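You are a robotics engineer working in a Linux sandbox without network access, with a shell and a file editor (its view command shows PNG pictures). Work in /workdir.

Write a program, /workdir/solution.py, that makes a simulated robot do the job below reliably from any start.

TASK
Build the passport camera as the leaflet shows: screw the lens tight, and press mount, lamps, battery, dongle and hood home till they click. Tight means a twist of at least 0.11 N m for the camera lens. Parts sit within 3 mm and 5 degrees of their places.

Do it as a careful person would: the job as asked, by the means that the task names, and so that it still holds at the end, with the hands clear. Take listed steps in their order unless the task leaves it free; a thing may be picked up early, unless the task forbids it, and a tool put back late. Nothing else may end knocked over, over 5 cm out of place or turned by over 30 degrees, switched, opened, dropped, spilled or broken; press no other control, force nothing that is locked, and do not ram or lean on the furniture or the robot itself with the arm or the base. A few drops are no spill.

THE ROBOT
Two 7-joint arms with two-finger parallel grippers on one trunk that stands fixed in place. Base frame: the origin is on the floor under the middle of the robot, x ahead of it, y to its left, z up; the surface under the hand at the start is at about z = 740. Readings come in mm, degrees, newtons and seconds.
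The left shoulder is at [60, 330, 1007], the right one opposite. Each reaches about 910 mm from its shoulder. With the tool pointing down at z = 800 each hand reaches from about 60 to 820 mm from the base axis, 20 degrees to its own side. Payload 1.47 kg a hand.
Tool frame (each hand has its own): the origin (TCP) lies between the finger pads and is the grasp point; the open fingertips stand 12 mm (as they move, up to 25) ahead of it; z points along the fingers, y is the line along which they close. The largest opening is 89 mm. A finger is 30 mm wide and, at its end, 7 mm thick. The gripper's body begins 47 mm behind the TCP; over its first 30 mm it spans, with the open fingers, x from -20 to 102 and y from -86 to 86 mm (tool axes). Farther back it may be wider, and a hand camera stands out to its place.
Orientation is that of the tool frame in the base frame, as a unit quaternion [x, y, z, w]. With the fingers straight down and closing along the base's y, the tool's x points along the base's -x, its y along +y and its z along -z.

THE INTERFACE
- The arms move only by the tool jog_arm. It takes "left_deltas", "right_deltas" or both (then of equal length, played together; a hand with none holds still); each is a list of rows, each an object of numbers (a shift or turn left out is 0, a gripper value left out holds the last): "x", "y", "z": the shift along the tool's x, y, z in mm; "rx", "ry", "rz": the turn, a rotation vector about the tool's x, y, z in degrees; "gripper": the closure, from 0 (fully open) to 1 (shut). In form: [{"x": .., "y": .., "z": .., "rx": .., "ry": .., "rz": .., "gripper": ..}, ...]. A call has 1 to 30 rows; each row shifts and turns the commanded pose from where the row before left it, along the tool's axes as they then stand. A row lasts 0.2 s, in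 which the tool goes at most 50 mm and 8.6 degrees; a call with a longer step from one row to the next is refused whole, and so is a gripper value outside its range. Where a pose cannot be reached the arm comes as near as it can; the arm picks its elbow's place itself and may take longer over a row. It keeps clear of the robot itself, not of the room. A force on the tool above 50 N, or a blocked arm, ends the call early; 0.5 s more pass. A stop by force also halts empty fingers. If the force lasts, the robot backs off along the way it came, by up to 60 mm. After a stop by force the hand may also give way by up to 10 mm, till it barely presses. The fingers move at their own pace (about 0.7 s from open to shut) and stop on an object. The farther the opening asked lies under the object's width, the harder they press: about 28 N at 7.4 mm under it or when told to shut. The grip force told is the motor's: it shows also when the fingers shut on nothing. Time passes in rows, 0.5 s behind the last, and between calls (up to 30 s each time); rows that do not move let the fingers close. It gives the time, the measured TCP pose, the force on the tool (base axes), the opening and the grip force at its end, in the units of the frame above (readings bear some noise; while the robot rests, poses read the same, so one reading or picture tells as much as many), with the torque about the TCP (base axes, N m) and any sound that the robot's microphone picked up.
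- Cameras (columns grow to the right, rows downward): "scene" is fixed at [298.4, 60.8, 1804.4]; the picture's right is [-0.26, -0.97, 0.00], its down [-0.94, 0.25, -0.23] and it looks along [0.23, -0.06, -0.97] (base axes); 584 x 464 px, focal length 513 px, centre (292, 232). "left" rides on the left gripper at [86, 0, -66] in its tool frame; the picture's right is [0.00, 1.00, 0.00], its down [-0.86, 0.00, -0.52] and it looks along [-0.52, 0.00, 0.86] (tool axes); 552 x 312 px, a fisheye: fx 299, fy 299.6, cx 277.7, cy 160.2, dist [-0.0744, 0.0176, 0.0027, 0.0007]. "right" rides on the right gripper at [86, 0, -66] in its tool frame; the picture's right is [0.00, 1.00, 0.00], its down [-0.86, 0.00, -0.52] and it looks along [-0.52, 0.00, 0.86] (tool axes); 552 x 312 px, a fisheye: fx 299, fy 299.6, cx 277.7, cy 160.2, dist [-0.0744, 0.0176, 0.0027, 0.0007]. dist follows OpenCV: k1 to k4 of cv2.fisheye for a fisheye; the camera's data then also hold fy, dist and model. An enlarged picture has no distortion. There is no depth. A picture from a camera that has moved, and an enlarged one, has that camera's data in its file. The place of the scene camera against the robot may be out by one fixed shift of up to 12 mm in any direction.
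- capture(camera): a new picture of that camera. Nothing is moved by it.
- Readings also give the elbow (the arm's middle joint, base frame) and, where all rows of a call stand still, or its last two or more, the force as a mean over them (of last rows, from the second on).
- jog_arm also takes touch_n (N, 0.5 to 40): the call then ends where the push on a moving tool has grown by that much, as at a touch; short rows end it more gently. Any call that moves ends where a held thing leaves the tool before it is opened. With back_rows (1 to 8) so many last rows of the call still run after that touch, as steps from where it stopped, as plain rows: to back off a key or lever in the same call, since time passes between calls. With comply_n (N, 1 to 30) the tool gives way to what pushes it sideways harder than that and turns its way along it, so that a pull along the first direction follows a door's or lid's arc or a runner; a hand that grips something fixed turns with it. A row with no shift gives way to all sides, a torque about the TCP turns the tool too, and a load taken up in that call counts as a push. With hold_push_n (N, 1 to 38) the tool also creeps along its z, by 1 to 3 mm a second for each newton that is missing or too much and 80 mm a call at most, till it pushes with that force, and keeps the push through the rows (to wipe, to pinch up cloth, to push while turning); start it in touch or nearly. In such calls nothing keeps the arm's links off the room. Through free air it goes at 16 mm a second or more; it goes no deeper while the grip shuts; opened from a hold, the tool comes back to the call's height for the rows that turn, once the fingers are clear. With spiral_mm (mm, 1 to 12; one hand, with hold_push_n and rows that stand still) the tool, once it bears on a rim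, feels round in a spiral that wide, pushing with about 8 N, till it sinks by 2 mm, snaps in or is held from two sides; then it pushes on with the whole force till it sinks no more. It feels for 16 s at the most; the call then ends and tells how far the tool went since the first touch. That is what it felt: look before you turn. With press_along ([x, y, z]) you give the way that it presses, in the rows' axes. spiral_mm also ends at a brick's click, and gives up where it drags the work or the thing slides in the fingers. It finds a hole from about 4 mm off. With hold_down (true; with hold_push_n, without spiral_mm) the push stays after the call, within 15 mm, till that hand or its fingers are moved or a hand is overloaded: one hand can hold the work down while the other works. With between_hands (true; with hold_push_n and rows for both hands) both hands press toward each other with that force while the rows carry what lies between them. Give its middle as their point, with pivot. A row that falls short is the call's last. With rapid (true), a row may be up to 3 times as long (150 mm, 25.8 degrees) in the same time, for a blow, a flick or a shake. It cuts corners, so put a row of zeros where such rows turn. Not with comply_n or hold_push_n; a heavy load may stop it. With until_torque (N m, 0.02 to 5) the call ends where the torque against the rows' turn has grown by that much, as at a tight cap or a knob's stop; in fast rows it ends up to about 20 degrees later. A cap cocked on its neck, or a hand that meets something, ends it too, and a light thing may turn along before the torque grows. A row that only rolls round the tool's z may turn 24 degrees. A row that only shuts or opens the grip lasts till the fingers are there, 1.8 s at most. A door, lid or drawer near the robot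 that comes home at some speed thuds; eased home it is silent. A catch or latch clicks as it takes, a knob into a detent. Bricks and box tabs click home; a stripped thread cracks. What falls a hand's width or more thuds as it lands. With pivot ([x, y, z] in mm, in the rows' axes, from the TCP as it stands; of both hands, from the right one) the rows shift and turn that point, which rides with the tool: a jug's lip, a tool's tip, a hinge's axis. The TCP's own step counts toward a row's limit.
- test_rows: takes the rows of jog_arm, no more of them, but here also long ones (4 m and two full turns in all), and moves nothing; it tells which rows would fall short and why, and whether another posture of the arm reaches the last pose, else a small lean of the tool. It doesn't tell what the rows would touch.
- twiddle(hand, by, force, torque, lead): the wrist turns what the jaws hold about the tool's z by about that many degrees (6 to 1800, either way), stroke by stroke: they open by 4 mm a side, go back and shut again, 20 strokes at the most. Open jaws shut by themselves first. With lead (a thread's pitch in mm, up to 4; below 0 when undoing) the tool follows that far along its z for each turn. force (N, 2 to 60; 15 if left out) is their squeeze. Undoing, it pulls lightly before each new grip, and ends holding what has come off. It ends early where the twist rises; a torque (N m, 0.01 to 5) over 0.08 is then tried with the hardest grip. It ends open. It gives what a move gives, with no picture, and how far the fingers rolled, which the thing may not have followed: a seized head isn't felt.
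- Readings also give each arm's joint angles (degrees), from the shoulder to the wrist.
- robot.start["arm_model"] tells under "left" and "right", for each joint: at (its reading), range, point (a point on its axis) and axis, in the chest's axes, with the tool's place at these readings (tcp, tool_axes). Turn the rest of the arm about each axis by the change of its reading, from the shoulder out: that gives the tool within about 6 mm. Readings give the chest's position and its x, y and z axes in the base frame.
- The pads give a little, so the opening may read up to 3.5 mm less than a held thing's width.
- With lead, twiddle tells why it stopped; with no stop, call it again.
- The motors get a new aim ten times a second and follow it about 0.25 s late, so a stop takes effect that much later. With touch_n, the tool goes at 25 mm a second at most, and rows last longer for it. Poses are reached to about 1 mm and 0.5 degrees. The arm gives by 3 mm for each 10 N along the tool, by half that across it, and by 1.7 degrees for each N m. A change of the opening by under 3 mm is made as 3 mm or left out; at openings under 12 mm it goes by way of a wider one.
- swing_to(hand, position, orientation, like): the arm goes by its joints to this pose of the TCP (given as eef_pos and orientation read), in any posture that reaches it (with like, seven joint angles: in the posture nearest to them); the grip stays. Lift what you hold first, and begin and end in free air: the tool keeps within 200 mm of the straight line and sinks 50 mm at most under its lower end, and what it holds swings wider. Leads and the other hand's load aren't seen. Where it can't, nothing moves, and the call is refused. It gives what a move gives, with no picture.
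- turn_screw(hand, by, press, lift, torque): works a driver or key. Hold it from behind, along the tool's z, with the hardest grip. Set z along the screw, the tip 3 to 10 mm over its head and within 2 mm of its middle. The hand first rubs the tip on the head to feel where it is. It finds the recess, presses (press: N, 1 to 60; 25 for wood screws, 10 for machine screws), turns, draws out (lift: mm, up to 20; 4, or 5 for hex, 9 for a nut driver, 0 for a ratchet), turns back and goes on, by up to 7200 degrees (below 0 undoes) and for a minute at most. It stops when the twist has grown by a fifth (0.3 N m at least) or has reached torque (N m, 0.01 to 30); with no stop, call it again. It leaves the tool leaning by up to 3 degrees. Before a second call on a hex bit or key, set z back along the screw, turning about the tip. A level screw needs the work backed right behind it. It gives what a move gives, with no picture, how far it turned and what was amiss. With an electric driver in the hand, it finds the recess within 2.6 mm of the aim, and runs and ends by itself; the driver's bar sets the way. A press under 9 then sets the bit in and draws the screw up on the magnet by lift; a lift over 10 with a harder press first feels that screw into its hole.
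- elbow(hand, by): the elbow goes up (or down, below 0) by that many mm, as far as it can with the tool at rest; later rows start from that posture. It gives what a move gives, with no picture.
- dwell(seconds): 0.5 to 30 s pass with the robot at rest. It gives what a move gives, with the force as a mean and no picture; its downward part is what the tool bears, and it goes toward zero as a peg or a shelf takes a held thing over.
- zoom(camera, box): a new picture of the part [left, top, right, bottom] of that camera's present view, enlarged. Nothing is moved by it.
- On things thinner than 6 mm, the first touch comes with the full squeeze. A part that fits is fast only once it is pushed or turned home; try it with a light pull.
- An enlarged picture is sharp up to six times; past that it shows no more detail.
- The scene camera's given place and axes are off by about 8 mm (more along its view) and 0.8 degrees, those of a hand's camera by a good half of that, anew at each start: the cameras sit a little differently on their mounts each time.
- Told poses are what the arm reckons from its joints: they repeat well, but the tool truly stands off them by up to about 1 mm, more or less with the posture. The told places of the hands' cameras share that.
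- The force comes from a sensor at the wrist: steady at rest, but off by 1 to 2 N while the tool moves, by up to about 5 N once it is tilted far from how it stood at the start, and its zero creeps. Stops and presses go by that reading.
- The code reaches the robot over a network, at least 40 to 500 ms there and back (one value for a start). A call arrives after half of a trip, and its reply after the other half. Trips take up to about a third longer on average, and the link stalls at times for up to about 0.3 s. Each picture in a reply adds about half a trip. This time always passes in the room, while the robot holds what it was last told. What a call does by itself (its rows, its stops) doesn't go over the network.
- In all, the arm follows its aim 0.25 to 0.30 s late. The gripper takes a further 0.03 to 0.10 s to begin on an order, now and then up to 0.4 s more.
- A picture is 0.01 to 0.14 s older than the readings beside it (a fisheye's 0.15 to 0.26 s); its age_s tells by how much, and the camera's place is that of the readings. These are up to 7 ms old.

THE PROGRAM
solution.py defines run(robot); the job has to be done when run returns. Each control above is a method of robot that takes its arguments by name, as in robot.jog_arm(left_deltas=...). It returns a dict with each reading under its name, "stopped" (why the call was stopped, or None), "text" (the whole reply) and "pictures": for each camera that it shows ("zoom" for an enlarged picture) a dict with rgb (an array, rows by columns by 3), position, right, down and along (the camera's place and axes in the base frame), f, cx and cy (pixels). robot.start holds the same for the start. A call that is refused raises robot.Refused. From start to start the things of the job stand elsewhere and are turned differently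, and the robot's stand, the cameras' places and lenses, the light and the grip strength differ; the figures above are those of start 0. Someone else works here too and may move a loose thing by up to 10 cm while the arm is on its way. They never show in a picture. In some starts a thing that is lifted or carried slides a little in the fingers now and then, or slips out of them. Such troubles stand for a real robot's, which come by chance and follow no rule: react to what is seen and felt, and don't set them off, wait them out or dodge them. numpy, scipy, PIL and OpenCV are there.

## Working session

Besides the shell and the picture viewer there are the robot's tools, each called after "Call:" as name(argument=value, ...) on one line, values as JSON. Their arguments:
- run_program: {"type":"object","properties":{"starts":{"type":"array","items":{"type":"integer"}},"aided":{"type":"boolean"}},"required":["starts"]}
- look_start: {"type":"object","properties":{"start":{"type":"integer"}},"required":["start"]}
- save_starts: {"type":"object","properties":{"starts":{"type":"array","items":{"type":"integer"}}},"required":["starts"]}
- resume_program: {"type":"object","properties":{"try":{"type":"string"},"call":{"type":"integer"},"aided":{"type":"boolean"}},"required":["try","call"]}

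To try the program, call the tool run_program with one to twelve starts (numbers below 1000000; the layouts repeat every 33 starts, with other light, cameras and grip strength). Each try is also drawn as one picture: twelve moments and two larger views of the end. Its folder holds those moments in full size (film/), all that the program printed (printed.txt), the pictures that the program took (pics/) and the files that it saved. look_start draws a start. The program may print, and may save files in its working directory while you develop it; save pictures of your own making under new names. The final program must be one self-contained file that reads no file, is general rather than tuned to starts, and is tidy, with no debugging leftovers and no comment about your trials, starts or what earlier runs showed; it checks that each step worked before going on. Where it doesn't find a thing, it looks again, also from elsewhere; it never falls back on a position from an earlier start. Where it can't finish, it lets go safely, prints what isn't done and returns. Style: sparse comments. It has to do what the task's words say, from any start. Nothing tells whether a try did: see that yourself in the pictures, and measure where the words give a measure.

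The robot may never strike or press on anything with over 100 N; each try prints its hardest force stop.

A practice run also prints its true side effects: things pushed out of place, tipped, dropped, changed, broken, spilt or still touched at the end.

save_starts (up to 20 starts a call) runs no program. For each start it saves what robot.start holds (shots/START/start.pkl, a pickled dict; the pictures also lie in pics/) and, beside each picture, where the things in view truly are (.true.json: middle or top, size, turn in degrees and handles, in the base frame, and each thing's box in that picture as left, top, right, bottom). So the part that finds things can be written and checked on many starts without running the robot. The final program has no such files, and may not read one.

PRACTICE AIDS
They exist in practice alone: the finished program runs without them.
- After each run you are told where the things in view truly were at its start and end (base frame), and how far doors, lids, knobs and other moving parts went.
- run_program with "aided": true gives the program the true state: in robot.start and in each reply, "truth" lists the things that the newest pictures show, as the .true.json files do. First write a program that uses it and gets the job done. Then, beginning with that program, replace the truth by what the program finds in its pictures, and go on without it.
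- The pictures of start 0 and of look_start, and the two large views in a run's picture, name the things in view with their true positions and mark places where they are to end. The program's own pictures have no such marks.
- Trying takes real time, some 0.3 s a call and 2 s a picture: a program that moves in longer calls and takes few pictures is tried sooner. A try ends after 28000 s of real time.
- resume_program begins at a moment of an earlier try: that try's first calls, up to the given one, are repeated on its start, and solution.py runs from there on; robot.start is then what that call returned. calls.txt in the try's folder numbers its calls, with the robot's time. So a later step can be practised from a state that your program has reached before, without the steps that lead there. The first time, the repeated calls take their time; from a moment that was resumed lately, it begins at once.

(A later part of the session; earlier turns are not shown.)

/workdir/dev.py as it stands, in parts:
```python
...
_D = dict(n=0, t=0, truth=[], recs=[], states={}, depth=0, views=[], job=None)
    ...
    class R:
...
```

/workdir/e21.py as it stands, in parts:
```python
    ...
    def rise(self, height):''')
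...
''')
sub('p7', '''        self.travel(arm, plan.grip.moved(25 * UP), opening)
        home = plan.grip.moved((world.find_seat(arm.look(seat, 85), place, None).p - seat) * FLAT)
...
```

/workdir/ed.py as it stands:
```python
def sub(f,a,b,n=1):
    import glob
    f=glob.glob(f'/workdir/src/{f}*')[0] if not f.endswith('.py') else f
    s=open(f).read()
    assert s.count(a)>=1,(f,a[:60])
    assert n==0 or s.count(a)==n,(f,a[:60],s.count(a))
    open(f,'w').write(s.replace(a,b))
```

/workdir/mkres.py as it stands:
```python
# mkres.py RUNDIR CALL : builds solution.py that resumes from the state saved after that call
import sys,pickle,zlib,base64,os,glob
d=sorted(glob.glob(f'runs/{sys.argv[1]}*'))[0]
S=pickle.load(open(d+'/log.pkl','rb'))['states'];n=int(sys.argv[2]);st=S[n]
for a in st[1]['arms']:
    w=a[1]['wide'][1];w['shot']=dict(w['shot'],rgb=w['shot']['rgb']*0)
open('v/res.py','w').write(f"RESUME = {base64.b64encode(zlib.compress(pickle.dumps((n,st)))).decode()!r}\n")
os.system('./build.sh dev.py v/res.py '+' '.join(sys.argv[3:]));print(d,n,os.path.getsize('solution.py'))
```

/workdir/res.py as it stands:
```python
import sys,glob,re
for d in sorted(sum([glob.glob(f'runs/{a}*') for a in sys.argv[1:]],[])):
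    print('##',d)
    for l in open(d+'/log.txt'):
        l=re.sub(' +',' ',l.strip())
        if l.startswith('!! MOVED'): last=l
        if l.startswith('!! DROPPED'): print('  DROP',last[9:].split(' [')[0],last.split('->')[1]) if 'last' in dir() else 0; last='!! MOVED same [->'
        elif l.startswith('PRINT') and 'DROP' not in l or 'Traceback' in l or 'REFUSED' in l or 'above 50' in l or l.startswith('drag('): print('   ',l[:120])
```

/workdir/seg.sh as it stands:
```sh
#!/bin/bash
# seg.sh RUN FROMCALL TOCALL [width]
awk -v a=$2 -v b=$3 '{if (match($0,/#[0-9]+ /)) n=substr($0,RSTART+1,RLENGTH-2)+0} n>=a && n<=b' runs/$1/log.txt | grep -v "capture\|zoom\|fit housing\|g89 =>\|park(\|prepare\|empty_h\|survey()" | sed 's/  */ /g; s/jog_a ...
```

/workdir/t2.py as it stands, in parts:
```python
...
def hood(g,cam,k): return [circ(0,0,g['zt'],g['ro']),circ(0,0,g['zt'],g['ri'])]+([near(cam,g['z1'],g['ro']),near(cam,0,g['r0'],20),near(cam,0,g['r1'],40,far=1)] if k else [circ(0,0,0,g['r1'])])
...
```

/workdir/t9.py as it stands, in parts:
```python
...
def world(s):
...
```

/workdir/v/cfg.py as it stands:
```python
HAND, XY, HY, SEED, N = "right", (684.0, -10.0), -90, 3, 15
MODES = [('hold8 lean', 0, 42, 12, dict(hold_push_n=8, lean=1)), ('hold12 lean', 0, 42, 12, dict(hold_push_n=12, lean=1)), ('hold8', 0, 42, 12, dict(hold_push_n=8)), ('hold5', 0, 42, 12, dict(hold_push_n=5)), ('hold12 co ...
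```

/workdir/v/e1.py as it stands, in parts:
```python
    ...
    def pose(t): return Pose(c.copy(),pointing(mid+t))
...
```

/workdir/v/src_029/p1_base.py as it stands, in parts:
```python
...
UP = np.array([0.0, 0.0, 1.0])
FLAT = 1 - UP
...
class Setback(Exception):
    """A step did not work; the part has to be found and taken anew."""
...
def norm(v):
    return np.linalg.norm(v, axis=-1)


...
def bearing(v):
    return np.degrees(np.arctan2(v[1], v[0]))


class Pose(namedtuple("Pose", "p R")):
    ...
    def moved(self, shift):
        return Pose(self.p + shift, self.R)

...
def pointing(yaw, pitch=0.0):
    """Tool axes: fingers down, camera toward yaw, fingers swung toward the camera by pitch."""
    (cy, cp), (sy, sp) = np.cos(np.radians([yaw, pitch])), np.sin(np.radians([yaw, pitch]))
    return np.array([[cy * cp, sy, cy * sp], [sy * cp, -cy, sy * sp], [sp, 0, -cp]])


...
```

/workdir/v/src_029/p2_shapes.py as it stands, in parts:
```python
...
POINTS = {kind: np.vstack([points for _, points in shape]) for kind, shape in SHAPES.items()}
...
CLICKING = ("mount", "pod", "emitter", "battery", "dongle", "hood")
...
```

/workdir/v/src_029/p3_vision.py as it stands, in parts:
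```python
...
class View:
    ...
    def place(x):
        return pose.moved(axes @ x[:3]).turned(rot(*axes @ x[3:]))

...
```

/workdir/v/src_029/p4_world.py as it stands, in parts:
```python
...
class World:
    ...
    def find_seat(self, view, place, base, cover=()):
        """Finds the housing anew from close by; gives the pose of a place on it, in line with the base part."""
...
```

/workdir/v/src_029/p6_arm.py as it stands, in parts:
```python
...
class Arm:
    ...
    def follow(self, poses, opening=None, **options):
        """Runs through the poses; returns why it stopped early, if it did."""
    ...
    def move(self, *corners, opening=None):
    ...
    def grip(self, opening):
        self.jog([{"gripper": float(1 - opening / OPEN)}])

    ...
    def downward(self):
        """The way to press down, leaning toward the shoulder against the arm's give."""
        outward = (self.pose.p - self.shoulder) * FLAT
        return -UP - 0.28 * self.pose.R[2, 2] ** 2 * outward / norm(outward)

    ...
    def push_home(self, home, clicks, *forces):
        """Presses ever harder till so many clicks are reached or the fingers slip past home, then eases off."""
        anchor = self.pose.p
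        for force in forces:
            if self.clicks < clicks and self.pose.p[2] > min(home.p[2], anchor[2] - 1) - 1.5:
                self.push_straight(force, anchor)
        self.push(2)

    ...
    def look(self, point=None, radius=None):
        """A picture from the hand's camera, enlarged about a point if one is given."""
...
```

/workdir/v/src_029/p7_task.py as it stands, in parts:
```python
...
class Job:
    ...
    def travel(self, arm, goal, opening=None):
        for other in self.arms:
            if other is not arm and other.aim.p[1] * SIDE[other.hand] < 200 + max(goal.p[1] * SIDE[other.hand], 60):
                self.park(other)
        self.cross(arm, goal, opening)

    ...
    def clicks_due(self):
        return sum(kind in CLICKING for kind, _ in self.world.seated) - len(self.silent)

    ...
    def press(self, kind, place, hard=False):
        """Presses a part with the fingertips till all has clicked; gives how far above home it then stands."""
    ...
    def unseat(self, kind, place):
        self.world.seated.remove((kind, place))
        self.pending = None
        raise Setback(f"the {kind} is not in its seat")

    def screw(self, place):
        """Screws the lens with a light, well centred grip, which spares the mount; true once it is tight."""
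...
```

```bash
cd /workdir && python - <<'E'
s=open('e21.py').read()
i=s.index("sub('p7', '''        self.travel(arm, plan.grip.moved(25 * UP), opening)")
s=s[:i].replace('(56, 8)','(57, 8)')
s+='''
sub('p7', """        self.travel(arm, plan.grip.moved(25 * UP), opening)
        home = plan.grip.moved((world.find_seat(arm.look(seat, 85), place, None).p - seat) * FLAT)
        arm.move(home.moved((part.rim + 5) * UP))
""", """        over = max(at_[2] + POINTS[other][:, 2].max() for other, at_ in world.seated if at_[:2] == place[:2]) - place[2] - face
        self.travel(arm, plan.grip.moved((over + 25) * UP), opening)
        home = plan.grip.moved((world.find_seat(arm.look(seat, 85), place, None).p - seat) * FLAT)
        arm.move(home.moved((over + part.rim + 5) * UP))
""".replace('at_', 'spot'))
sub('p7', """        if -2.5 < height < part.rim + 1.5:
            arm.push_home(home, self.clicks_due(), 10, 18, 24, 28, 32, 35, 38, 38)
""", """        if -2.5 < height < part.rim + 1.5:
            arm.push_home(home, self.clicks_due(), *(10, 18, 24, 28, 32, 35, 38, 38) if kind in CLICKING else ())
""")
sub('p7', """        arm.rise(25)
        if not -2.5 < height < (part.rim + 3 if kind == "lens" else (part.rim + part.catch) / 2):
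            self.unseat(kind, place)
""", """        arm.rise(over + 25)
        buried = kind == "mount" and self.pending != (kind, place)
        if not (buried or -2.5 < height < (part.rim + 3 if kind == "lens" else (part.rim + part.catch) / 2)):
            self.unseat(kind, place)
""")
sub('p7', """    def screw(self, place):
        \\"\\"\\"Screws the lens with a light, well centred grip, which spares the mount; true once it is tight.\\"\\"\\"
""", """    def screw(self, place, strokes):
        \\"\\"\\"Runs the lens in by up to so many long strokes, then tightens it; true once it is tight.\\"\\"\\"
""")
sub('p7', """        for _ in range(5):
            arm.move(Pose(centre, pointing(outward + 45)), opening=54)
""", """        for _ in range(strokes):
            arm.move(Pose(centre, pointing(outward + 126)))
            free = arm.run_in(252)
            arm.move(Pose(centre, arm.aim.R))
            if not free:
                break
        for _ in range(5):
            arm.move(Pose(centre, pointing(outward + 45)), opening=54)
""")
a=open('/workdir/src/p7_task.py').read()
old=a[a.index("    def fasten(self"):a.index("    # ---- the whole")]
sub('p7', old, """    def click_home(self, place):
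        \\"\\"\\"Presses the part nearest to this place, and after a pop the others too, till no click is missing.\\"\\"\\"
        suspects = sorted((step for step in self.world.seated if step[0] in CLICKING),
                          key=lambda step: norm(np.subtract(step[1], place)))
        for rank, step in enumerate(suspects[:1] * 2 + suspects[1:] * bool(self.sounds["pop"])):
            if self.arms[0].clicks < self.clicks_due():
                self.press(*step, hard=rank == 1)

    def fasten(self, kind, place):
        \\"\\"\\"Sees to it that the part last brought is home, and that all before it still are.\\"\\"\\"
        height = 0 if kind in CLICKING else self.press(kind, place)
        self.click_home(place)
        if kind == "lens":
            tight = self.screw(place, 4 if height > 2 else 0)
            self.click_home(place)
            down = self.press(kind, place) < 2
            if not (tight or down):
                self.unseat(kind, place)
            if not (tight and down):
                raise Setback("the lens is not screwed tight")
        missing = self.clicks_due() - self.arms[0].clicks
        if missing > 0 and kind in CLICKING and (kind, place) not in self.retried:
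            self.retried.append((kind, place))
            self.unseat(kind, place)
        self.silent += [kind if kind in CLICKING else "mount"] * missing

""")
'''
open('e21.py','w').write(s)
E
python e21.py && sed -n '/def press/,/the whole/p' src/p7*; python mkres.py 029_start6 360
```

```text
    def press(self, kind, place, hard=False):
        """Presses a part with the fingertips till all has clicked; gives how far above home it then stands."""
        world, part = self.world, PARTS[kind]
        opening, face = part.press
        seat = world.housing(place)
        # The mount is pressed by the two corners that have no pin, which stay free under the lens and hood.
        yaws = bearing(world.housing.R[:, 0]) + np.array([45, 225]) if kind == "mount" else range(0, 360, 15)
        plan = plan_touch(self.arms, seat + face * UP, opening, world, yaws=yaws)
        if plan is None:
            raise Setback(f"no way to press the {kind}")
        arm = plan.arm
        over = max(spot[2] + POINTS[other][:, 2].max() for other, spot in world.seated if spot[:2] == place[:2]) - place[2] - face
        self.travel(arm, plan.grip.moved((over + 25) * UP), opening)
        home = plan.grip.moved((world.find_seat(arm.look(seat, 85), place, None).p - seat) * FLAT)
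        arm.move(home.moved((over + part.rim + 5) * UP))
        if arm.feel(home.moved(-4 * UP), 1.5):
            arm.push(5)
            if arm.pose.p[2] - home.p[2] > part.catch + 1.5 and kind not in CLICKING:
                arm.rub(3)
        height = arm.pose.p[2] - home.p[2]
        if -2.5 < height < part.rim + 1.5:
            arm.push_home(home, self.clicks_due(), *(10, 18, 24, 28, 32, 35, 38, 38) if kind in CLICKING else ())
            if hard and arm.clicks < self.clicks_due() and arm.pose.p[2] > home.p[2] - 1.5:
                arm.shove()
            height = max(arm.pose.p[2] - home.p[2], 0)
        arm.rise(over + 25)
        buried = kind == "mount" and self.pending != (kind, place)
        if not (buried or -2.5 < height < (part.rim + 3 if kind == "lens" else (part.rim + part.catch) / 2)):
            self.unseat(kind, place)
        return height

    def unseat(self, kind, place):
        self.world.seated.remove((kind, place))
        self.pending = None
        raise Setback(f"the {kind} is not in its seat")

    def screw(self, place, strokes):
        """Runs the lens in by up to so many long strokes, then tightens it; true once it is tight."""
        centre = self.world.housing([*CENTRE, 70])
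        arm = min(self.arms, key=lambda arm: norm(arm.aim.p - centre) - 200 * min(spare_reach(arm, Pose(centre + 25 * UP, pointing(0))), 5))
        outward = bearing(centre - arm.shoulder)
        self.travel(arm, Pose(centre + 50 * UP, pointing(outward - 45)), 56)
        centre[:2] = self.world.find_seat(arm.look(centre, 62), place, "lens").p[:2]
        arm.move(Pose(centre + 45 * UP, pointing(outward - 45)))
        if arm.feel(Pose(centre, pointing(outward - 45)), 4, 5):
            raise Setback("the fingers met something beside the lens")
        for turn in (-45, 45):
            arm.move(Pose(centre, pointing(outward + turn)), opening=54)
            arm.grip(0)
            across_pads = arm.pose.R[:, 1] * FLAT
            centre = centre + across_pads * (across_pads @ (arm.pose.p - centre))
            arm.grip(54)
        for _ in range(strokes):
            arm.move(Pose(centre, pointing(outward + 126)))
            free = arm.run_in(252)
            arm.move(Pose(centre, arm.aim.R))
            if not free:
                break
        for _ in range(5):
            arm.move(Pose(centre, pointing(outward + 45)), opening=54)
            tight = arm.twiddle(600, 0.18)
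            if tight:
                break
        arm.rise(55)
        return tight

    def click_home(self, place):
        """Presses the part nearest to this place, and after a pop the others too, till no click is missing."""
        suspects = sorted((step for step in self.world.seated if step[0] in CLICKING),
                          key=lambda step: norm(np.subtract(step[1], place)))
        for rank, step in enumerate(suspects[:1] * 2 + suspects[1:] * bool(self.sounds["pop"])):
            if self.arms[0].clicks < self.clicks_due():
                self.press(*step, hard=rank == 1)

    def fasten(self, kind, place):
        """Sees to it that the part last brought is home, and that all before it still are."""
        height = 0 if kind in CLICKING else self.press(kind, place)
        self.click_home(place)
        if kind == "lens":
            tight = self.screw(place, 4 if height > 2 else 0)
            self.click_home(place)
            down = self.press(kind, place) < 2
            if not (tight or down):
                self.unseat(kind, place)
            if not (tight and down):
                raise Setback("the lens is not screwed tight")
        missing = self.clicks_due() - self.arms[0].clicks
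        if missing > 0 and kind in CLICKING and (kind, place) not in self.retried:
            self.retried.append((kind, place))
            self.unseat(kind, place)
        self.silent += [kind if kind in CLICKING else "mount"] * missing

    # ---- the whole
runs/029_start6 360 107532
```

```bash
cd /workdir && python - <<'E'
from ed import sub
sub('p6','''    def run_in(self, degrees):''','''    def run_in(self, width, degrees):''')
sub('p6','''        opening = self.width
        self.grip(0)
''','''        self.grip(width - 2)
''')
sub('p6','''        self.grip(opening)
        self.aim, self.readings = self.pose, 0
        return not stopped''','''        self.grip(width + 12)
        self.aim, self.readings = self.pose, 0
        return not stopped''')
sub('p7','arm.run_in(252)','arm.run_in(42, 252)')
E
python mkres.py 029_start6 360
```

```text
runs/029_start6 360 107525
```

Call:
resume_program(try="029_start6", call=360, aided=true)

```text
start 6: the program ran to its end; ended at 893 s after 88 calls; force stops 0; side effects: none; picture: runs/047_start6/film.png
truly, at the start (base frame, mm): camera housing middle [684.0, -40.0, 760.0], turned -90.0 degrees; sensor board middle [626.0, 175.0, 756.0], turned -77.0 degrees; lens filter middle [424.0, 161.0, 745.0], turned 13.0 degrees; lens mount middle [725.0, 289.0, 747.0], turned -70.0 degrees; camera lens middle [538.0, 70.0, 762.0], turned 44.0 degrees; lens hood middle [833.0, 272.0, 752.0], turned -152.0 degrees; iris emitter middle [789.0, -99.0, 750.0], turned -22.0 degrees; flash pod middle [535.0, -149.0, 750.0], turned -25.0 degrees; flash pod middle [665.0, -236.0, 750.0], turned -12.0 degrees; flash pod middle [593.0, -405.0, 750.0], turned 87.0 degrees; iris emitter middle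 [742.0, -248.0, 750.0], turned 12.0 degrees; flash pod middle [782.0, -203.0, 750.0], turned 177.0 degrees; flash pod middle [661.0, -395.0, 750.0], turned -94.0 degrees; flash pod middle [762.0, -444.0, 750.0], turned -41.0 degrees; camera battery middle [546.0, -31.0, 751.0], turned -19.0 degrees; signing dongle middle [556.0, -321.0, 746.0], turned -37.0 degrees
truly, at the end (base frame, mm): camera housing middle [684.0, -40.0, 760.0], turned -90.0 degrees; sensor board middle [684.0, -10.0, 772.0], turned -90.0 degrees; lens filter middle [684.0, -10.0, 783.0], turned -19.0 degrees; lens mount middle [684.0, -10.0, 777.0], turned -90.0 degrees; camera lens middle [684.0, -10.0, 801.0], turned 29.0 degrees; lens hood middle [684.0, -10.0, 827.0], turned 172.0 degrees; iris emitter middle [684.0, -70.0, 777.0], turned -22.0 degrees; flash pod middle [624.0, -10.0, 777.0], turned -25.0 degrees; flash pod middle [726.0, -53.0, 777.0], turned 2.0 degrees; flash pod middle [642.0, 32.0, 777.0], turned 131.0 degrees; iris emitter middle [684.0, 50.0, 777.0], turned 42.0 degrees; flash pod middle [744.0, -10.0, 777.0], turned -169.0 degrees; flash pod middle [642.0, -52.0, 777.0], turned -65.0 degrees; flash pod middle [727.0, 32.0, 777.0], turned 4.0 degrees; camera battery middle [714.0, -128.0, 777.0], turned -90.0 degrees; signing dongle middle [639.0, -128.0, 788.0], turned 90.0 degrees
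[448] The camera is built.
calls 448 time 892.6
```

```bash
cd /workdir && ./seg.sh 047_start6 366 425 190
```

```text
 #366 698s R 13r => <684.2,-11.6,833.1 y15 p0> w42.2 F[0.1, 0.2, -1.2] 
 sight( R (-30.00 0.00 38.60))
 fit lens moved [-0.1 -0. 0. ] turn [-0. -0.4 -0. ] share 0.75
 fit mount moved [ 0.1 -0.2 -0. ] turn [ 0. 0. -0.] share 0.82
 -> <684.8,-11.1,778.0 yaw-14.7 z1.000> hold <-0.1,-0.0,39.8 y30 p-0> at <684.1,-11.4,793.3 yaw-14.7 z1.000> TRUE [683.0, -11.0, 816.0] yaw29.0 tilt0 z[794.0, 838.0] housing <684.8,-40.8,740
 #368 699s R 2r => <685.4,-11.3,829.8 y15 p-0> w42.2 F[-0.1, 0.1, -1.1] 
 #369 701s R 5r T=4.00 => <685.5,-11.2,824.3 y15 p-0> w42.2 F[-0.1, 0.1, -1.2] 
 #370 702s R 1r g49 => <685.5,-11.3,824.3 y15 p-0> w49.0 F[-0.2, 0.1, -0.1] 
 #371 704s R 5r => <685.6,-10.9,864.1 y15 p-0> w49.0 F[-0.2, 0.1, -0.1] 
 press( lens (-30.00 0.00 38.60))
 #372 705s R 3r g29 => <684.8,-11.4,872.3 y15 p0> w28.9 F[-0.1, 0.0, -0.1] 
 #374 706s R 2r => <684.8,-10.9,857.9 y15 p0> w28.9 F[0.0, 0.1, -0.1] 
 #375 709s R 11r T=4.00 => <684.9,-11.0,850.2 y15 p-0> w28.9 F[-0.4, 0.0, 0.4] 9 : TOUCH
 #376 710s R 5r P=5 => <684.9,-11.3,850.0 y15 p0> w28.9 F[0.3, 0.8, 5.6] 
 #377 712s R 5r P=2 => <684.8,-11.4,850.1 y15 p0> w28.9 F[-0.7, -0.1, 2.8] 
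 #378 713s R 5r => <684.4,-11.2,873.9 y15 p-0> w28.9 F[-0.1, 0.1, 0.0] 
 -> 2.62 
 screw( (-30.00 0.00 38.60) 4)
 #379 716s R 9r g56 => <685.1,-10.9,859.9 y-18 p-0> w56.1 F[-0.3, 0.1, -0.2] 
 fit lens moved [-0.2 0.4 2.7] turn [-0. -0. 0.] share 0.80
 #381 717s R 2r => <684.0,-10.6,854.7 y-18 p-0> w56.1 F[-0.1, 0.1, 0.2] 
 #382 720s R 13r T=5 => <683.8,-10.5,810.4 y-18 p0> w56.1 F[-0.2, 0.1, 0.0] 
 #383 721s R 2r g54 => <683.8,-10.4,810.4 y-18 p0> w52.7 F[-0.2, 0.2, -0.1] 
 #384 722s R 1r g0 => <683.7,-10.1,810.4 y-18 p0> w41.1 F[0.1, 0.2, -0.1] 
 #385 723s R 1r g54 => <683.7,-10.1,810.4 y-18 p0> w54.4 F[0.0, 0.3, -0.1] 
 #386 727s R 16r g54 => <683.8,-10.3,810.3 y72 p0> w54.4 F[-0.2, 0.2, -0.2] 
 #387 729s R 1r g0 => <684.2,-10.4,810.5 y72 p0> w41.1 F[0.1, 0.2, -0.1] 
 #388 730s R 1r g54 => <684.2,-10.5,810.5 y72 p0> w54.4 F[-0.1, 0.2, -0.1] 
 #389 733s R 15r => <683.6,-10.2,810.8 y153 p-0> w54.4 F[-0.1, 0.1, -0.1] 
 #390 735s R 1r g40 => <683.7,-10.0,810.8 y153 p-0> w42.2 F[0.0, 0.1, 0.1] 
 #391 740s R 21r P=10 until_torque=0.25 => <684.1,-10.7,809.0 y-99 p-0> w41.5 F[-0.1, -1.8, 10.9] 
 #392 741s R 1r g54 => <684.1,-10.8,808.9 y-99 p-0> w54.4 F[0.0, 0.2, -0.2] 
 #393 742s R 2r => <682.0,-10.1,800.7 y-99 p-0> w54.4 F[-0.1, 0.1, 0.0] 
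 #394 743s R 2r => <683.7,-10.9,810.3 y-99 p-0> w54.4 F[-0.2, 0.2, -0.1] 
 #395 750s R 30r => <684.2,-10.5,809.5 y104 p-0> w54.4 F[-0.2, 0.1, -0.3] 
 #396 752s R 9r => <683.9,-10.4,809.7 y153 p-0> w54.4 F[-0.2, 0.3, -0.1] 
 #397 753s R 1r g40 => <684.1,-10.1,809.9 y153 p-0> w42.2 F[0.3, 0.5, -0.1] 
 #398 758s R 21r P=10 until_torque=0.25 => <684.2,-10.6,809.1 y-99 p-0> w42.2 F[-0.5, -1.2, 10.9] 
 #399 759s R 1r g54 => <684.2,-10.7,809.1 y-99 p-0> w54.1 F[-0.1, 0.2, -0.1] 
 #400 760s R 2r => <681.4,-10.4,800.4 y-99 p-0> w54.1 F[0.1, 0.3, 0.5] 
 #401 761s R 2r => <684.6,-10.0,810.3 y-99 p0> w54.1 F[-0.2, 0.2, 0.0] 
 #402 768s R 30r => <684.7,-9.9,810.4 y104 p0> w54.1 F[0.0, 0.2, 0.3] 
 #403 770s R 9r => <684.1,-9.5,810.3 y153 p0> w54.1 F[-0.1, 0.1, -0.1] 
 #404 772s R 1r g40 => <683.9,-10.0,810.4 y153 p0> w42.2 F[-0.2, -0.1, 2.2] 
 #405 777s R 21r P=10 until_torque=0.25 => <684.2,-11.0,808.3 y-99 p-0> w42.2 F[-2.4, -2.7, 10.9] 
 #406 778s R 1r g54 => <684.1,-11.1,808.1 y-99 p-0> w54.4 F[0.0, 0.4, 0.0] 
 #407 779s R 2r => <682.1,-8.7,802.7 y-99 p-0> w54.4 F[0.0, 0.4, -0.1] 
 #408 780s R 2r => <684.0,-10.0,809.8 y-99 p-0> w54.4 F[-0.1, 0.4, -0.2] 
 #409 787s R 30r => <684.1,-9.8,810.1 y98 p0> w54.4 F[-0.4, 0.4, 0.0] 
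 #410 789s R 10r => <684.4,-10.2,810.0 y153 p0> w54.4 F[-0.2, 0.3, -0.1] 
 #411 790s R 1r g40 => <684.5,-10.2,810.2 y153 p0> w42.2 F[-0.2, 0.7, 0.0] 
 #412 795s R 21r P=10 until_torque=0.25 => <684.4,-10.3,809.1 y-99 p-0> w42.2 F[-1.9, -0.3, 10.9] 
 #413 797s R 1r g54 => <684.4,-10.3,809.0 y-99 p-0> w53.7 F[-0.2, 0.4, -0.1] 
 #414 798s R 2r => <682.2,-10.6,801.7 y-99 p-0> w54.1 F[0.0, 0.3, -0.1] 
 #415 799s R 2r => <684.4,-10.3,809.4 y-99 p0> w53.7 F[-0.3, 0.3, -0.1] 
 #416 805s R 28r g54 => <683.8,-10.5,810.3 y72 p0> w54.1 F[-0.2, 0.4, 0.0] 
 #417 819s R twiddle by=600 force=3 torque=0.18 lead=1.00 => <683.8,-10.3,810.0 y-6 p0> w63.2 F[-0.1, 0.2, -0.1] J[27 59 0 53 0 68 33] fingers rolled: 64.0 | strokes: 3 | stopped: the twist 
 #418 820s R 1r g60 => <683.8,-10.3,810.0 y-6 p0> w59.8 F[0.0, 0.3, 0.0] 
 #419 823s R 15r g54 => <683.9,-10.1,809.9 y72 p0> w54.1 F[-0.3, 0.2, 0.0] 
 #420 835s R twiddle by=600 force=3 torque=0.18 lead=1.00 => <684.4,-10.0,809.6 y69 p0> w61.9 F[-0.2, 0.4, -0.2] J[ 21 60 12 53 -11 68 -37] fingers rolled: 2.0 | strokes: 2 | stopped: the tw
 #421 836s R 1r g60 => <684.4,-10.0,809.6 y69 p0> w58.8 F[-0.2, 0.3, 0.0] 
 #422 838s R 6r => <683.9,-10.0,865.0 y69 p0> w58.8 F[0.1, 0.2, 0.0] 
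 -> True 
 press( lens (-30.00 0.00 38.60))
 #423 840s R 8r g29 => <684.4,-11.1,872.5 y45 p0> w28.9 F[-0.1, 0.3, -0.1] 
 #425 841s R 2r => <685.3,-11.2,857.6 y45 p0> w28.9 F[-0.4, 0.4, -0.4] 
```

```bash
cd /workdir && python - <<'E'
from ed import sub
sub('p6','''        self.grip(width + 12)
        self.aim, self.readings = self.pose, 0
        return not stopped''','''        self.grip(width + 12)
        # The push has left the commanded pose about a millimetre deeper for each newton.
        self.aim = self.pose
        self.follow([self.aim.moved(-10 * self.downward())])
        return not stopped''')
E
cat > v/off.py <<'E'


_lower = Job.lower
def lower(self, arm, home, radius):
    if arm.held.kind == "lens" and not _D.get('offed'):
        _D['offed'] = 1; home = home.moved(np.array(OFF))
    return _lower(self, arm, home, radius)
Job.lower = lower
E
echo 'OFF = [0.0, 3.0, 0]' > v/cfg.py; python mkres.py 029_start6 360 v/cfg.py v/off.py
```

```text
runs/029_start6 360 107910
```

Call:
resume_program(try="029_start6", call=360, aided=true)

```text
start 6: the program ran to its end; ended at 1510 s after 295 calls; force stops 1, the hardest at 50 N; side effects: none; picture: runs/048_start6/film.png
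truly, at the start (base frame, mm): camera housing middle [684.0, -40.0, 760.0], turned -90.0 degrees; sensor board middle [626.0, 175.0, 756.0], turned -77.0 degrees; lens filter middle [424.0, 161.0, 745.0], turned 13.0 degrees; lens mount middle [725.0, 289.0, 747.0], turned -70.0 degrees; camera lens middle [538.0, 70.0, 762.0], turned 44.0 degrees; lens hood middle [833.0, 272.0, 752.0], turned -152.0 degrees; iris emitter middle [789.0, -99.0, 750.0], turned -22.0 degrees; flash pod middle [535.0, -149.0, 750.0], turned -25.0 degrees; flash pod middle [665.0, -236.0, 750.0], turned -12.0 degrees; flash pod middle [593.0, -405.0, 750.0], turned 87.0 degrees; iris emitter middle [742.0, -248.0, 750.0], turned 12.0 degrees; flash pod middle [782.0, -203.0, 750.0], turned 177.0 degrees; flash pod middle [661.0, -395.0, 750.0], turned -94.0 degrees; flash pod middle [762.0, -444.0, 750.0], turned -41.0 degrees; camera battery middle [546.0, -31.0, 751.0], turned -19.0 degrees; signing dongle middle [556.0, -321.0, 746.0], turned -37.0 degrees
truly, at the end (base frame, mm): camera housing middle [685.0, -37.0, 760.0], turned -90.0 degrees; sensor board middle [686.0, -7.0, 772.0], turned -90.0 degrees; lens filter middle [686.0, -7.0, 783.0], turned -130.0 degrees; lens mount middle [686.0, -7.0, 777.0], turned -91.0 degrees; camera lens middle [686.0, -7.0, 801.0], turned -114.0 degrees; lens hood middle [686.0, -7.0, 827.0], turned 178.0 degrees; iris emitter middle [685.0, -67.0, 777.0], turned -22.0 degrees; flash pod middle [626.0, -6.0, 777.0], turned -26.0 degrees; flash pod middle [728.0, -50.0, 777.0], turned 2.0 degrees; flash pod middle [644.0, 36.0, 777.0], turned 131.0 degrees; iris emitter middle [686.0, 53.0, 777.0], turned 42.0 degrees; flash pod middle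 [746.0, -7.0, 777.0], turned 50.0 degrees; flash pod middle [643.0, -49.0, 777.0], turned -65.0 degrees; flash pod middle [728.0, 35.0, 777.0], turned 28.0 degrees; camera battery middle [715.0, -125.0, 777.0], turned -90.0 degrees; signing dongle middle [640.0, -124.0, 788.0], turned 90.0 degrees
[491] Looking again: the lens is not in its seat
[513] Looking again: the part slipped out of the fingers
[655] The camera is built.
calls 655 time 1510.4
```

```bash
cd /workdir && ./seg.sh 048_start6 368 440 170 | head -90
```

```text
 #368 699s R 2r => <684.7,-7.8,831.6 y15 p-0> w42.2 F[-0.2, 0.0, -1.1] 
 #369 701s R 5r T=4.00 => <684.9,-7.8,825.3 y15 p-0> w42.2 F[-0.1, 0.2, -1.2] 
 #370 702s R 1r g49 => <684.9,-7.7,825.6 y15 p-0> w49.0 F[0.0, 0.3, -0.1] 
 #371 704s R 5r => <684.6,-7.8,863.3 y15 p-0> w49.0 F[-0.1, 0.2, -0.1] 
 press( lens (-30.00 0.00 38.60))
 #372 705s R 3r g29 => <684.8,-11.6,873.1 y15 p0> w28.9 F[-0.1, 0.2, 0.0] 
 #374 706s R 2r => <685.2,-10.7,858.0 y15 p0> w28.9 F[0.0, 0.2, -0.2] 
 #375 709s R 11r T=4.00 => <685.1,-10.7,851.0 y15 p-0> w28.9 F[-0.3, 0.2, 0.6] 9 : TOUCH
 #376 710s R 5r P=5 => <684.6,-10.8,850.7 y15 p0> w29.2 F[-0.7, 0.4, 5.9] 
 #377 712s R 5r P=2 => <684.9,-10.8,850.9 y15 p0> w28.9 F[-0.2, 0.0, 2.9] 
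 #378 713s R 5r => <684.4,-11.2,874.4 y15 p0> w28.9 F[0.0, 0.1, 0.0] 
 -> 3.42 
 screw( (-30.00 0.00 38.60) 4)
 #379 716s R 9r g56 => <685.1,-10.3,860.3 y-18 p-0> w56.1 F[-0.2, 0.2, -0.2] 
 fit lens moved [-0. -0.1 -0.6] turn [ 0. -0. 0.] share 0.11
 #381 717s R 2r => <684.0,-11.2,855.2 y-18 p-0> w56.1 F[-0.3, 0.3, 0.1] 
 #382 720s R 13r T=5 => <684.0,-11.4,809.5 y-18 p-0> w56.1 F[-0.1, 0.2, 0.0] 
 !! MOVED camera lens [684.0, -5.0, 805.0] yaw28.0 -> [721.0, -16.0, 799.0] yaw-2.0 tilt51
 #383 721s R 2r g54 => <684.0,-11.3,809.5 y-18 p-0> w52.7 F[-0.1, 0.2, 0.0] 
 !! MOVED camera lens [721.0, -16.0, 799.0] yaw-2.0 -> [723.0, -20.0, 799.0] yaw9.0 tilt40
 #384 722s R 1r g0 => <683.4,-10.4,809.7 y-18 p-0> w24.1 F[-2.6, 0.9, 0.7] 
 !! MOVED camera lens [723.0, -20.0, 799.0] yaw9.0 -> [722.0, -24.0, 796.0] yaw19.0 tilt42
 #385 723s R 1r g54 => <683.9,-11.5,809.5 y-18 p0> w54.4 F[-0.2, 0.2, -0.1] 
 !! MOVED camera lens [722.0, -24.0, 796.0] yaw19.0 -> [700.0, 29.0, 796.0] yaw30.0 tilt55
 #386 727s R 16r g54 => <684.2,-10.7,809.0 y72 p-0> w54.4 F[-0.8, 0.4, -0.1] heard: pop, pop
 #387 728s R 1r g0 => <684.6,-11.5,810.1 y72 p0> w24.1 F[-0.2, -1.2, 2.0] 
 #388 729s R 1r g54 => <684.2,-11.4,809.6 y72 p0> w54.4 F[-0.2, 0.2, -0.1] 
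 !! MOVED camera housing [684.0, -40.0, 760.0] yaw-90.0 -> [684.0, -38.0, 760.0] yaw-90.0 tilt0
 !! MOVED camera lens [700.0, 29.0, 796.0] yaw30.0 -> [692.0, 34.0, 805.0] yaw-38.0 tilt68
 #389 733s R 15r => <688.0,-15.1,812.7 y153 p-0> w55.8 F[1.9, -4.2, 4.2] 
 #390 734s R 2r => <685.0,-9.7,812.3 y154 p-0> w56.8 F[1.5, -4.3, 6.4] 
 #391 735s R 2r => <685.6,-11.3,810.9 y153 p0> w56.8 F[2.2, -4.5, 6.8] 
 !! MOVED camera lens [691.0, 35.0, 805.0] yaw-51.0 -> [690.0, 31.0, 802.0] yaw-44.0 tilt70
 #392 736s R 1r g40 => <684.2,-11.1,809.7 y153 p0> w41.5 F[1.1, -4.2, 6.4] 
 !! MOVED camera lens [690.0, 31.0, 802.0] yaw-44.0 -> [697.0, 31.0, 799.0] yaw-55.0 tilt83
 #393 738s R 21r P=10 until_torque=0.25 => <679.2,-10.1,803.4 y75 p-0> w41.1 F[-0.3, -0.1, 2.8] 8 : the torque grew by the amount asked
 #394 739s R 1r g54 => <678.8,-10.3,802.5 y75 p-0> w55.8 F[-0.5, 1.4, 2.3] 
 #395 740s R 2r => <681.0,-9.3,811.2 y75 p-0> w54.4 F[-0.2, 0.1, -0.1] 
 #396 741s R 2r => <684.5,-11.2,809.9 y75 p-0> w54.4 F[-0.1, 0.3, -0.1] 
 #397 742s R 2r g54 => <685.5,-11.2,810.0 y72 p-0> w54.4 F[-0.3, 0.3, -0.1] 
 !! MOVED camera lens [697.0, 31.0, 799.0] yaw-55.0 -> [706.0, 42.0, 800.0] yaw-41.0 tilt97
 #398 779s R twiddle by=600 force=3 torque=0.18 lead=1.00 => <686.3,-6.8,809.8 y12 p-0> w35.7 F[0.0, 0.3, 0.0] J[25 61 6 49 -5 70 18] fingers rolled: 600.0 | strokes: 5
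 !! MOVED camera lens [706.0, 42.0, 800.0] yaw-41.0 -> [708.0, 48.0, 799.0] yaw-62.0 tilt103
 #399 781s R 1r g60 => <686.4,-6.8,810.1 y12 p-0> w60.5 F[0.2, 0.0, 0.3] 
 !! MOVED camera lens [708.0, 48.0, 799.0] yaw-62.0 -> [727.0, 183.0, 762.0] yaw86.0 tilt0
 #400 784s R 12r g54 => <684.2,-10.3,809.6 y72 p-0> w54.4 F[-0.1, 0.4, -0.3] 
 #401 826s R twiddle by=600 force=3 torque=0.18 lead=1.00 => <685.2,-8.1,808.7 y11 p-0> w35.7 F[-0.1, 0.2, -0.1] J[25 61 5 50 -4 70 17] fingers rolled: 600.0 | strokes: 5
 #402 827s R 1r g60 => <685.2,-8.1,808.8 y11 p-0> w60.5 F[-0.2, 0.3, -0.1] 
 #403 830s R 12r g54 => <685.1,-11.5,810.2 y72 p-0> w54.4 F[-0.4, 0.3, -0.1] 
 #404 873s R twiddle by=600 force=3 torque=0.18 lead=1.00 => <686.1,-7.4,810.7 y12 p0> w35.4 F[-0.2, 0.2, -0.1] J[26 60 4 51 -4 69 17] fingers rolled: 600.0 | strokes: 5
 #405 874s R 1r g60 => <685.9,-7.4,809.7 y12 p0> w59.8 F[-0.2, 0.4, 0.1] 
 #406 877s R 12r g54 => <684.8,-10.1,809.3 y72 p0> w54.1 F[-0.2, 0.2, 0.1] 
 #407 914s R twiddle by=600 force=3 torque=0.18 lead=1.00 => <686.0,-8.2,809.5 y11 p-1> w35.7 F[0.0, 0.4, 0.1] J[25 62 4 48 -4 71 17] fingers rolled: 600.0 | strokes: 5
 #408 915s R 1r g60 => <686.0,-8.2,809.5 y11 p-1> w60.5 F[-0.1, 0.3, 0.0] 
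 #409 918s R 12r g54 => <685.2,-10.4,810.1 y72 p0> w54.4 F[-0.2, 0.4, 0.0] 
 #410 952s R twiddle by=600 force=3 torque=0.18 lead=1.00 => <685.4,-5.2,812.3 y42 p0> w0.0 F[-0.3, 1.6, 2.2] J[ 23 61 9 50 -8 70 -12] stopped: the force on the tool pass
 #411 954s R 1r g60 => <686.2,-7.0,810.6 y42 p0> w59.8 F[0.0, 0.3, 0.1] 
 #412 955s R 6r => <685.8,-6.5,866.1 y42 p0> w59.8 F[0.0, 0.4, -0.1] 
 -> False 
 press( mount (-30.00 0.00 30))
 #413 959s R 17r g57 => <684.4,-11.1,869.1 y-45 p0> w57.1 F[-0.1, 0.3, 0.0] 
 #415 960s R 2r => <685.4,-8.2,859.1 y-45 p0> w56.8 F[0.0, 0.6, 0.0] 
 #416 967s R 30r T=4.00 => <685.1,-8.3,815.0 y-45 p0> w56.8 F[0.0, 0.5, 0.1] 
 #417 970s R 14r T=4.00 => <685.3,-8.1,799.7 y-45 p0> w57.1 F[0.1, 0.4, 0.7] 14 : TOUCH
 #418 972s R 5r P=5 => <685.3,-8.0,799.6 y-45 p0> w57.5 F[0.2, -0.1, 5.7] 
 #419 974s R 5r P=10 => <685.1,-8.5,799.2 y-45 p0> w58.1 F[-2.9, -1.5, 10.8] 
 #420 976s R 5r P=18 => <684.3,-9.5,799.8 y-45 p0> w55.1 F[-2.7, -2.4, 19.9] 
 #421 978s R 5r P=24 => <684.4,-9.2,798.3 y-45 p0> w59.5 F[-2.0, -2.2, 23.2] 
 #422 980s R 5r P=28 => <684.7,-9.3,799.6 y-45 p1> w57.5 F[0.6, 0.9, 0.7] 4 : the held thing left the tool
 #423 982s R 5r P=32 => <683.3,-10.4,799.9 y-45 p1> w56.8 F[-6.7, -4.2, 30.7] 
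 #424 984s R 5r P=35 => <683.6,-10.3,796.6 y-45 p1> w66.3 F[-2.5, -2.7, 28.7] 
 #425 985s R 5r P=2 => <683.9,-10.0,800.1 y-45 p1> w54.7 F[-0.8, -0.2, 1.6] 5 : the held thing left the tool
 #426 988s R 7r => <684.4,-10.1,869.2 y-45 p1> w58.1 F[0.1, 0.2, -0.1] 
 -> 0.59 
 press( mount (-30.00 0.00 30))
 #427 989s R 3r g57 => <685.6,-7.5,868.9 y-45 p-0> w58.1 F[0.0, 0.3, -0.1] 
 #429 990s R 2r => <685.1,-8.1,859.8 y-45 p-0> w58.1 F[0.1, 0.3, -0.2] 
 #430 996s R 30r T=4.00 => <685.1,-7.4,814.6 y-45 p-0> w58.1 F[-0.1, 0.4, -0.1] 
 #431 1000s R 14r T=4.00 => <685.5,-7.5,799.0 y-45 p-0> w59.5 F[0.0, 0.3, 0.9] 14 : TOUCH
 #432 1001s R 5r P=5 => <685.6,-7.4,799.4 y-45 p0> w57.5 F[0.7, 1.1, 4.4] 
 #433 1004s R 5r P=10 => <684.9,-7.7,799.9 y-45 p0> w55.8 F[2.3, 0.8, 8.3] 
 #434 1006s R 5r P=18 => <685.1,-7.5,799.9 y-45 p0> w55.1 F[-4.4, -1.5, 21.3] 
 #435 1007s R 5r P=24 => <684.5,-8.1,799.7 y-45 p0> w56.1 F[-4.6, -2.1, 25.8] 
 #436 1009s R 5r P=28 => <684.0,-8.9,798.6 y-45 p0> w59.8 F[-5.9, -3.2, 32.5] 
 #437 1012s R 5r P=32 => <683.9,-8.9,798.6 y-45 p0> w59.8 F[-8.6, -4.8, 37.4] 
 #438 1014s R 5r P=35 => <687.6,-5.3,799.6 y-45 p0> w52.0 F[-3.0, -0.9, 6.0] 5 : the arm was blocked
 #439 1015s R 5r P=38 => <688.3,-3.9,799.3 y-45 p0> w58.1 F[0.8, 0.9, 1.5] 1 : the held thing left the tool
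 #440 1017s R 5r P=38 => <685.8,-6.5,795.7 y-45 p1> w60.5 F[-4.9, -1.8, 28.2] 
```

```bash
cd /workdir; for d in runs/019_* runs/02[0-9]_*; do [ -f $d/log.txt ] && grep -A6 "screw(" $d/log.txt | grep "fit lens" | sed 's/.*moved//' | tr -s ' ' | sed 's/turn.*share//' | tr '\n' ';'; done; echo; sed -n 160,219p src/p4*; sed -n 268,343p src/p4*
```

```text
 [-0.3 -0.2 0.1]  0.20; [0.1 0.5 2.5]  0.72; [-0. 0.2 2.6]  0.72; [ 0.1 0.3 -0.1]  0.25; [-0.1 0. 2.9]  0.82; [-0.2 0.1 -0.3]  0.82; [-0.1 0.1 2.7]  0.67; [-0.1 0.1 2.7]  0.65; [-0. 0.2 2.7]  0.69; [-0. 0.1 2.8]  0.71; [0.1 0.2 2.8]  0.73; [-0.2 -0. 2.7]  0.73; [-0.2 0.1 2.8]  0.64; [-0.1 0.1 2.8]  0.78; [ 0.1 0.1 -0.2]  0.10; [0.3 0.3 0.1]  0.20; [0. 0.1 3. ]  0.68; [ 0. -0. -0.2]  0.17; [-0.2 0.1 2.8]  0.72; [ 0.1 0.3 -0.2]  0.21; [-0.2 -0.1 2.9]  0.79; [-0.1 0.1 2.7]  0.63; [-0.4 0.1 2.8]  0.79; [ 0.4 0.5 -0.2]  0.27; [-0.1 0.4 2.6]  0.80; [-0.1 0.3 2.8]  0.59;
    def refined(self, views, kind, pose, free):
        """The pose fitted to the pictures, flat on its face unless it is free to lean; and the share of edges found."""
        scene = dict(behind=self.pieces(self.assembly()), before=views[0].front, more_views=views[1:])
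        turning = 0 if is_round(kind) and abs(pose.R[2, 2]) > 0.99 else 6
        spread = np.array([3, 3, 4, 12, 12, turning] if free else [2, 2, 0.3, 0, 0, turning])
        pose, _ = fit_pose(views[0], kind, pose, spread, 5 if free else 2.5, **scene)
        pose = by_pin_holes(views[0], kind, pose) if kind in ("board", "mount") else pose
        return fit_pose(views[0], kind, pose, 0.6 * spread, 1.5, **scene)

    def rated(self, view, former, poses, slide, free=False):
        """The best of these poses in the picture, scored by its colours, its edges and the way that it lay before."""
        kind = former.kind
        pose, colours = match(view, kind, poses, slide, self.scenery())
        pose, share = self.refined([view], kind, pose, free)
        girth = cv2.arcLength(cv2.convexHull(np.float32(view.project(pose(POINTS[kind])))), True)
        coverage = min(len(outline(view, SHAPES[kind], pose, before=view.front)[0]) * EDGE_STEP / (0.7 * girth), 1)
        thing = Thing(kind, pose)
        odds = 0.04 * (pose.R[:, 2] @ former.pose.R[:, 2] - 1) - 0.08 * bool(toppled(kind, pose.R)) - 0.12 * thing.leaning
        thing.score = share * coverage + colours / 2 + odds
        return thing

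    def guesses(self, view, thing):
        """The ways in which the thing may lie, by one picture from close by; the best first."""
        kind, found = thing.kind, []
        for rest in PARTS[kind].rests:
            if not any(guess.plain for guess in found):
                for level in self.levels(thing):
                    poses = resting(kind, rest, thing.middle, level, 6)
                    found += [self.rated(view, thing, poses[i:i + 4], 22) for i in range(0, len(poses), 4)]
        if kind == "dongle":
            best = distinct(found)[0].pose
            found += [self.rated(view, thing, [pose], 2) for pose in (thing.pose, best @ Pose(53.5 * UP, rot(x=180)))]
        found = distinct(found)
        props = gaps(found[0].pose(POINTS[kind][::4]) * FLAT, self.obstacles(thing))
        if not found[0].plain and props.min() < 22:
            tilts = [rot(*axis) for angle in (15, 35) for axis in ring(angle, 0, n=8)]
            seeds = [[t.pose] for t in found] + [[standing(kind, R @ t.pose.R, t.middle, t.bottom) for R in tilts] for t in found]
            found += [guess for guess in (self.rated(view, thing, poses, 22, True) for poses in seeds) if guess.leaning]
        return distinct(found)

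    def settle(self, thing, views, guesses):
        """Gives the thing the guessed pose that agrees best with all the pictures."""
        poses = [self.refined(views, thing.kind, guess.pose, guess.leaning)[0] for guess in guesses]
        scores = [np.mean([self.rated(view, thing, [pose], 3).score for view in views]) for pose in poses]
        if max(scores) < 0.47:
            raise Setback(f"the {thing.kind} is not where it was")
        thing.pose = poses[np.argmax(scores)]
        spots = self.clutter[:, :3] * FLAT
        self.clutter = self.clutter[gaps(spots, footprints(thing.pieces())).min(1) > 9]

    def find_housing(self, views):
        poses = [at(600, 0, TABLE, yaw) for yaw in range(0, 360, 4)]
        guesses = [match(plan_view(views, TABLE + 28), "housing", poses, 300)[0], self.housing]
        fits = [fit_pose(view, "housing", pose, [4, 4, 0, 0, 0, 2], 6, before=self.pieces(self.assembly(pose)[1:]) + view.front)
                for pose in guesses if pose for view in views if shown(view, pose(ring(70, 26)))[2].mean() > 0.6]
        pose, share = max(fits, key=lambda fit: fit[1], default=(None, 0))
        if share < 0.55:
            raise Setback("the housing is not in sight")
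        self.housing = pose

        free = cv2.erode(np.uint8(free), np.ones((3, 3)))
        blur = 0.3 * min(part.widths) * view.shot["f"] / (view.camera.p[2] - TABLE)
        evidence = np.float32(sum(view.colours(1)[c] for c in colours) * free)
        _, patches, extents, _ = cv2.connectedComponentsWithStats(np.uint8(evidence > 0.5))
        blobs = cv2.GaussianBlur(evidence, (0, 0), blur)
        peaks = (blobs == cv2.dilate(blobs, np.ones((2 * int(2 * blur) + 1,) * 2))) & (blobs > 0.25)
        for row, column in np.argwhere(peaks):
            pixel = np.array([column, row])
            point = slide_to(view, np.append(view.camera.p[:2], TABLE + 10), pixel)
            level = self.level(point) + RAILS * (kind == "board")
            point = slide_to(view, point + UP * (level - TABLE), pixel)
            if 280 < point[0] < 990 and abs(point[1]) < 620 and view.inside(pixel, 2 * blur):
                pose, score = max((match(view, kind, resting(kind, rest, point, level, 30), 14, known)
                                   for rest in part.rests[:None if self.seated else 1]),
                                  key=lambda m: m[1] - 0.25 * bool(toppled(kind, m[0].R)))
                patch = patches[row, column]
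                sprawling = patch and extents[patch, 2:4].max() > 2.2 * max(part.widths) * view.px_per_mm(point) * (1 + (kind == "dongle"))
                aside = norm((point - view.camera.p)[:2]) / 2000
                yield Thing(kind, pose, score - 0.5 * sprawling - aside)

    def doubt(self, thing):
        """What speaks against a sighting: pods look like any glint, and some places have let the hand down."""
        letdowns = len(thing.alike(self.letdowns, 25))
        return 0.5 * (thing.kind == "pod") + 0.25 * (letdowns + bool(toppled(thing.kind, thing.pose.R)))

    def find_parts(self, views):
        wanted = [kind for step in self.steps_left() for kind, _ in step]
        seen = [thing for kind in set(wanted) for view in views for thing in self.sightings(view, kind)]
        seen += [Thing("hood", *match(view, "hood", [seat], 10)) for seat in self.next_seats("hood")
                 for view in views if shown(view, seat(POINTS["hood"]))[2].all()]
        votes = [sum(max(other.score + 0.1, 0) for other in thing.alike(seen, 15) if other is not thing) for thing in seen]
        for thing, vote in zip(seen, votes):
            thing.score += 0.3 * min(vote, 1.2)
        self.loose = []
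        for thing in sorted(seen, key=lambda t: self.doubt(t) - t.score):
            apart = all(norm((thing.middle - t.middle)[:2]) > 0.42 * (max(PARTS[t.kind].widths) + 22) for t in self.loose)
            if apart and thing.score > -0.1 and thing.kind in wanted:
                wanted.remove(thing.kind)
                self.loose.append(thing)

    def find_clutter(self, views):
        grid = plan_grid(TABLE + 5)[30:-20, 10:-10]
        known = self.pieces(self.assembly() + self.loose) + self.leaflet
        bare, covered = np.zeros((2, *grid.shape[:2]))
        for view in views:
            _, pixels, seen = shown(view, grid, known)
            weight = seen / norm(grid - view.camera.p) ** 6
            table = view.colours(1)["table"][pixels]
            bare, covered = bare + weight * table, covered + weight * (1 - table)
        covered = cv2.morphologyEx(np.uint8(covered > 1.5 * bare), cv2.MORPH_OPEN, np.ones((2, 2)))
        spots = grid[::3, ::3][covered[::3, ::3] > 0]
        spots = spots[gaps(spots * [1, 1, 0], footprints(known)).min(1) > 7]
        boards = [t.middle for t in self.loose if t.kind == "board"]
        self.clutter = np.reshape([[x, y, 1, 0, 0, 0, 4, TABLE + (RAILS - 0.5 if any(norm(b - [x, y, z]) < 150 for b in boards) else 15)]
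                                   for x, y, z in spots], (-1, 8))

    def update(self, views):
        self.find_housing(views)
        self.find_leaflet(views)
        self.find_parts(views)
        self.find_clutter(views)


def squared(kind, R, way):
    """The part's axes R, turned so that the side that faces most nearly this way faces it squarely."""
    side = way @ R
    side = R @ (side * (FLAT if is_round(kind) and abs(side[2]) < 0.7 else np.abs(side) == np.abs(side).max()))
    side /= norm(side)
    return rot(*np.degrees(np.cross(side, way)) / np.sinc(np.arccos(min(side @ way, 1)) / np.pi)) @ R


def centred(grip, thing):
    """The thing's pose in the tool once the fingers have squared it and brought it between them."""
    hold, middle = grip.inv() @ thing.pose, PARTS[thing.kind].middle
    R = squared(thing.kind, hold.R, np.array([0.0, 1.0, 0.0]))
    return Pose(hold([0, 0, middle]) * [1, 0, 1] - R[:, 2] * middle, R)
```

```bash
cd /workdir && python - <<'E'
from ed import sub
sub('p2','11, 2, 0, (57, 8),','11, 2, 0, (19, 14),')
sub('p7','''        opening, face = part.press
        seat = world.housing(place)
        # The mount is pressed by the two corners that have no pin, which stay free under the lens and hood.
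        yaws = bearing(world.housing.R[:, 0]) + np.array([45, 225]) if kind == "mount" else range(0, 360, 15)
''','''        seat = world.housing(place)
        stack = {other: spot[2] + POINTS[other][:, 2].max() for other, spot in world.seated if spot[:2] == place[:2]}
        opening, face, yaws = *part.press, range(0, 360, 15)
        buried = kind == "mount" and "filter" in stack
        if buried:
            # It clicks only when pressed itself, so the fingers reach down to its two corners without a pin.
            opening, face, yaws = 56 if "hood" in stack else 49, 8, bearing(world.housing.R[:, 0]) + np.array([45, 225])
''')
sub('p7','''        arm = plan.arm
        over = max(spot[2] + POINTS[other][:, 2].max() for other, spot in world.seated if spot[:2] == place[:2]) - place[2] - face
''','''        arm, over = plan.arm, max(stack.values()) - place[2] - face
''')
sub('p7','''        buried = kind == "mount" and self.pending != (kind, place)
''','')
sub('p7','''        self.travel(arm, Pose(centre + 50 * UP, pointing(outward - 45)), 56)''','''        self.travel(arm, Pose(centre + 50 * UP, pointing(outward - 45)), 76)''')
sub('p7','''        for turn in (-45, 45):
            arm.move(Pose(centre, pointing(outward + turn)), opening=54)
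            arm.grip(0)
            across_pads = arm.pose.R[:, 1] * FLAT
            centre = centre + across_pads * (across_pads @ (arm.pose.p - centre))
            arm.grip(54)
''','''        # Two grips crosswise right a lens that stands askew and tell where its axis is.
        for turn, opening in ((-45, 76), (45, 54)):
            arm.move(Pose(centre, pointing(outward + turn)))
            arm.grip(0)
            across_pads, found = arm.pose.R[:, 1] * FLAT, abs(arm.width - 42) < 2
            centre = centre + across_pads * (across_pads @ (arm.pose.p - centre))
            arm.grip(opening)
            if not found:
                arm.rise(55)
                self.unseat("lens", place)
''')
E
python mkres.py 029_start6 360 v/cfg.py v/off.py
```

```text
runs/029_start6 360 108221
```

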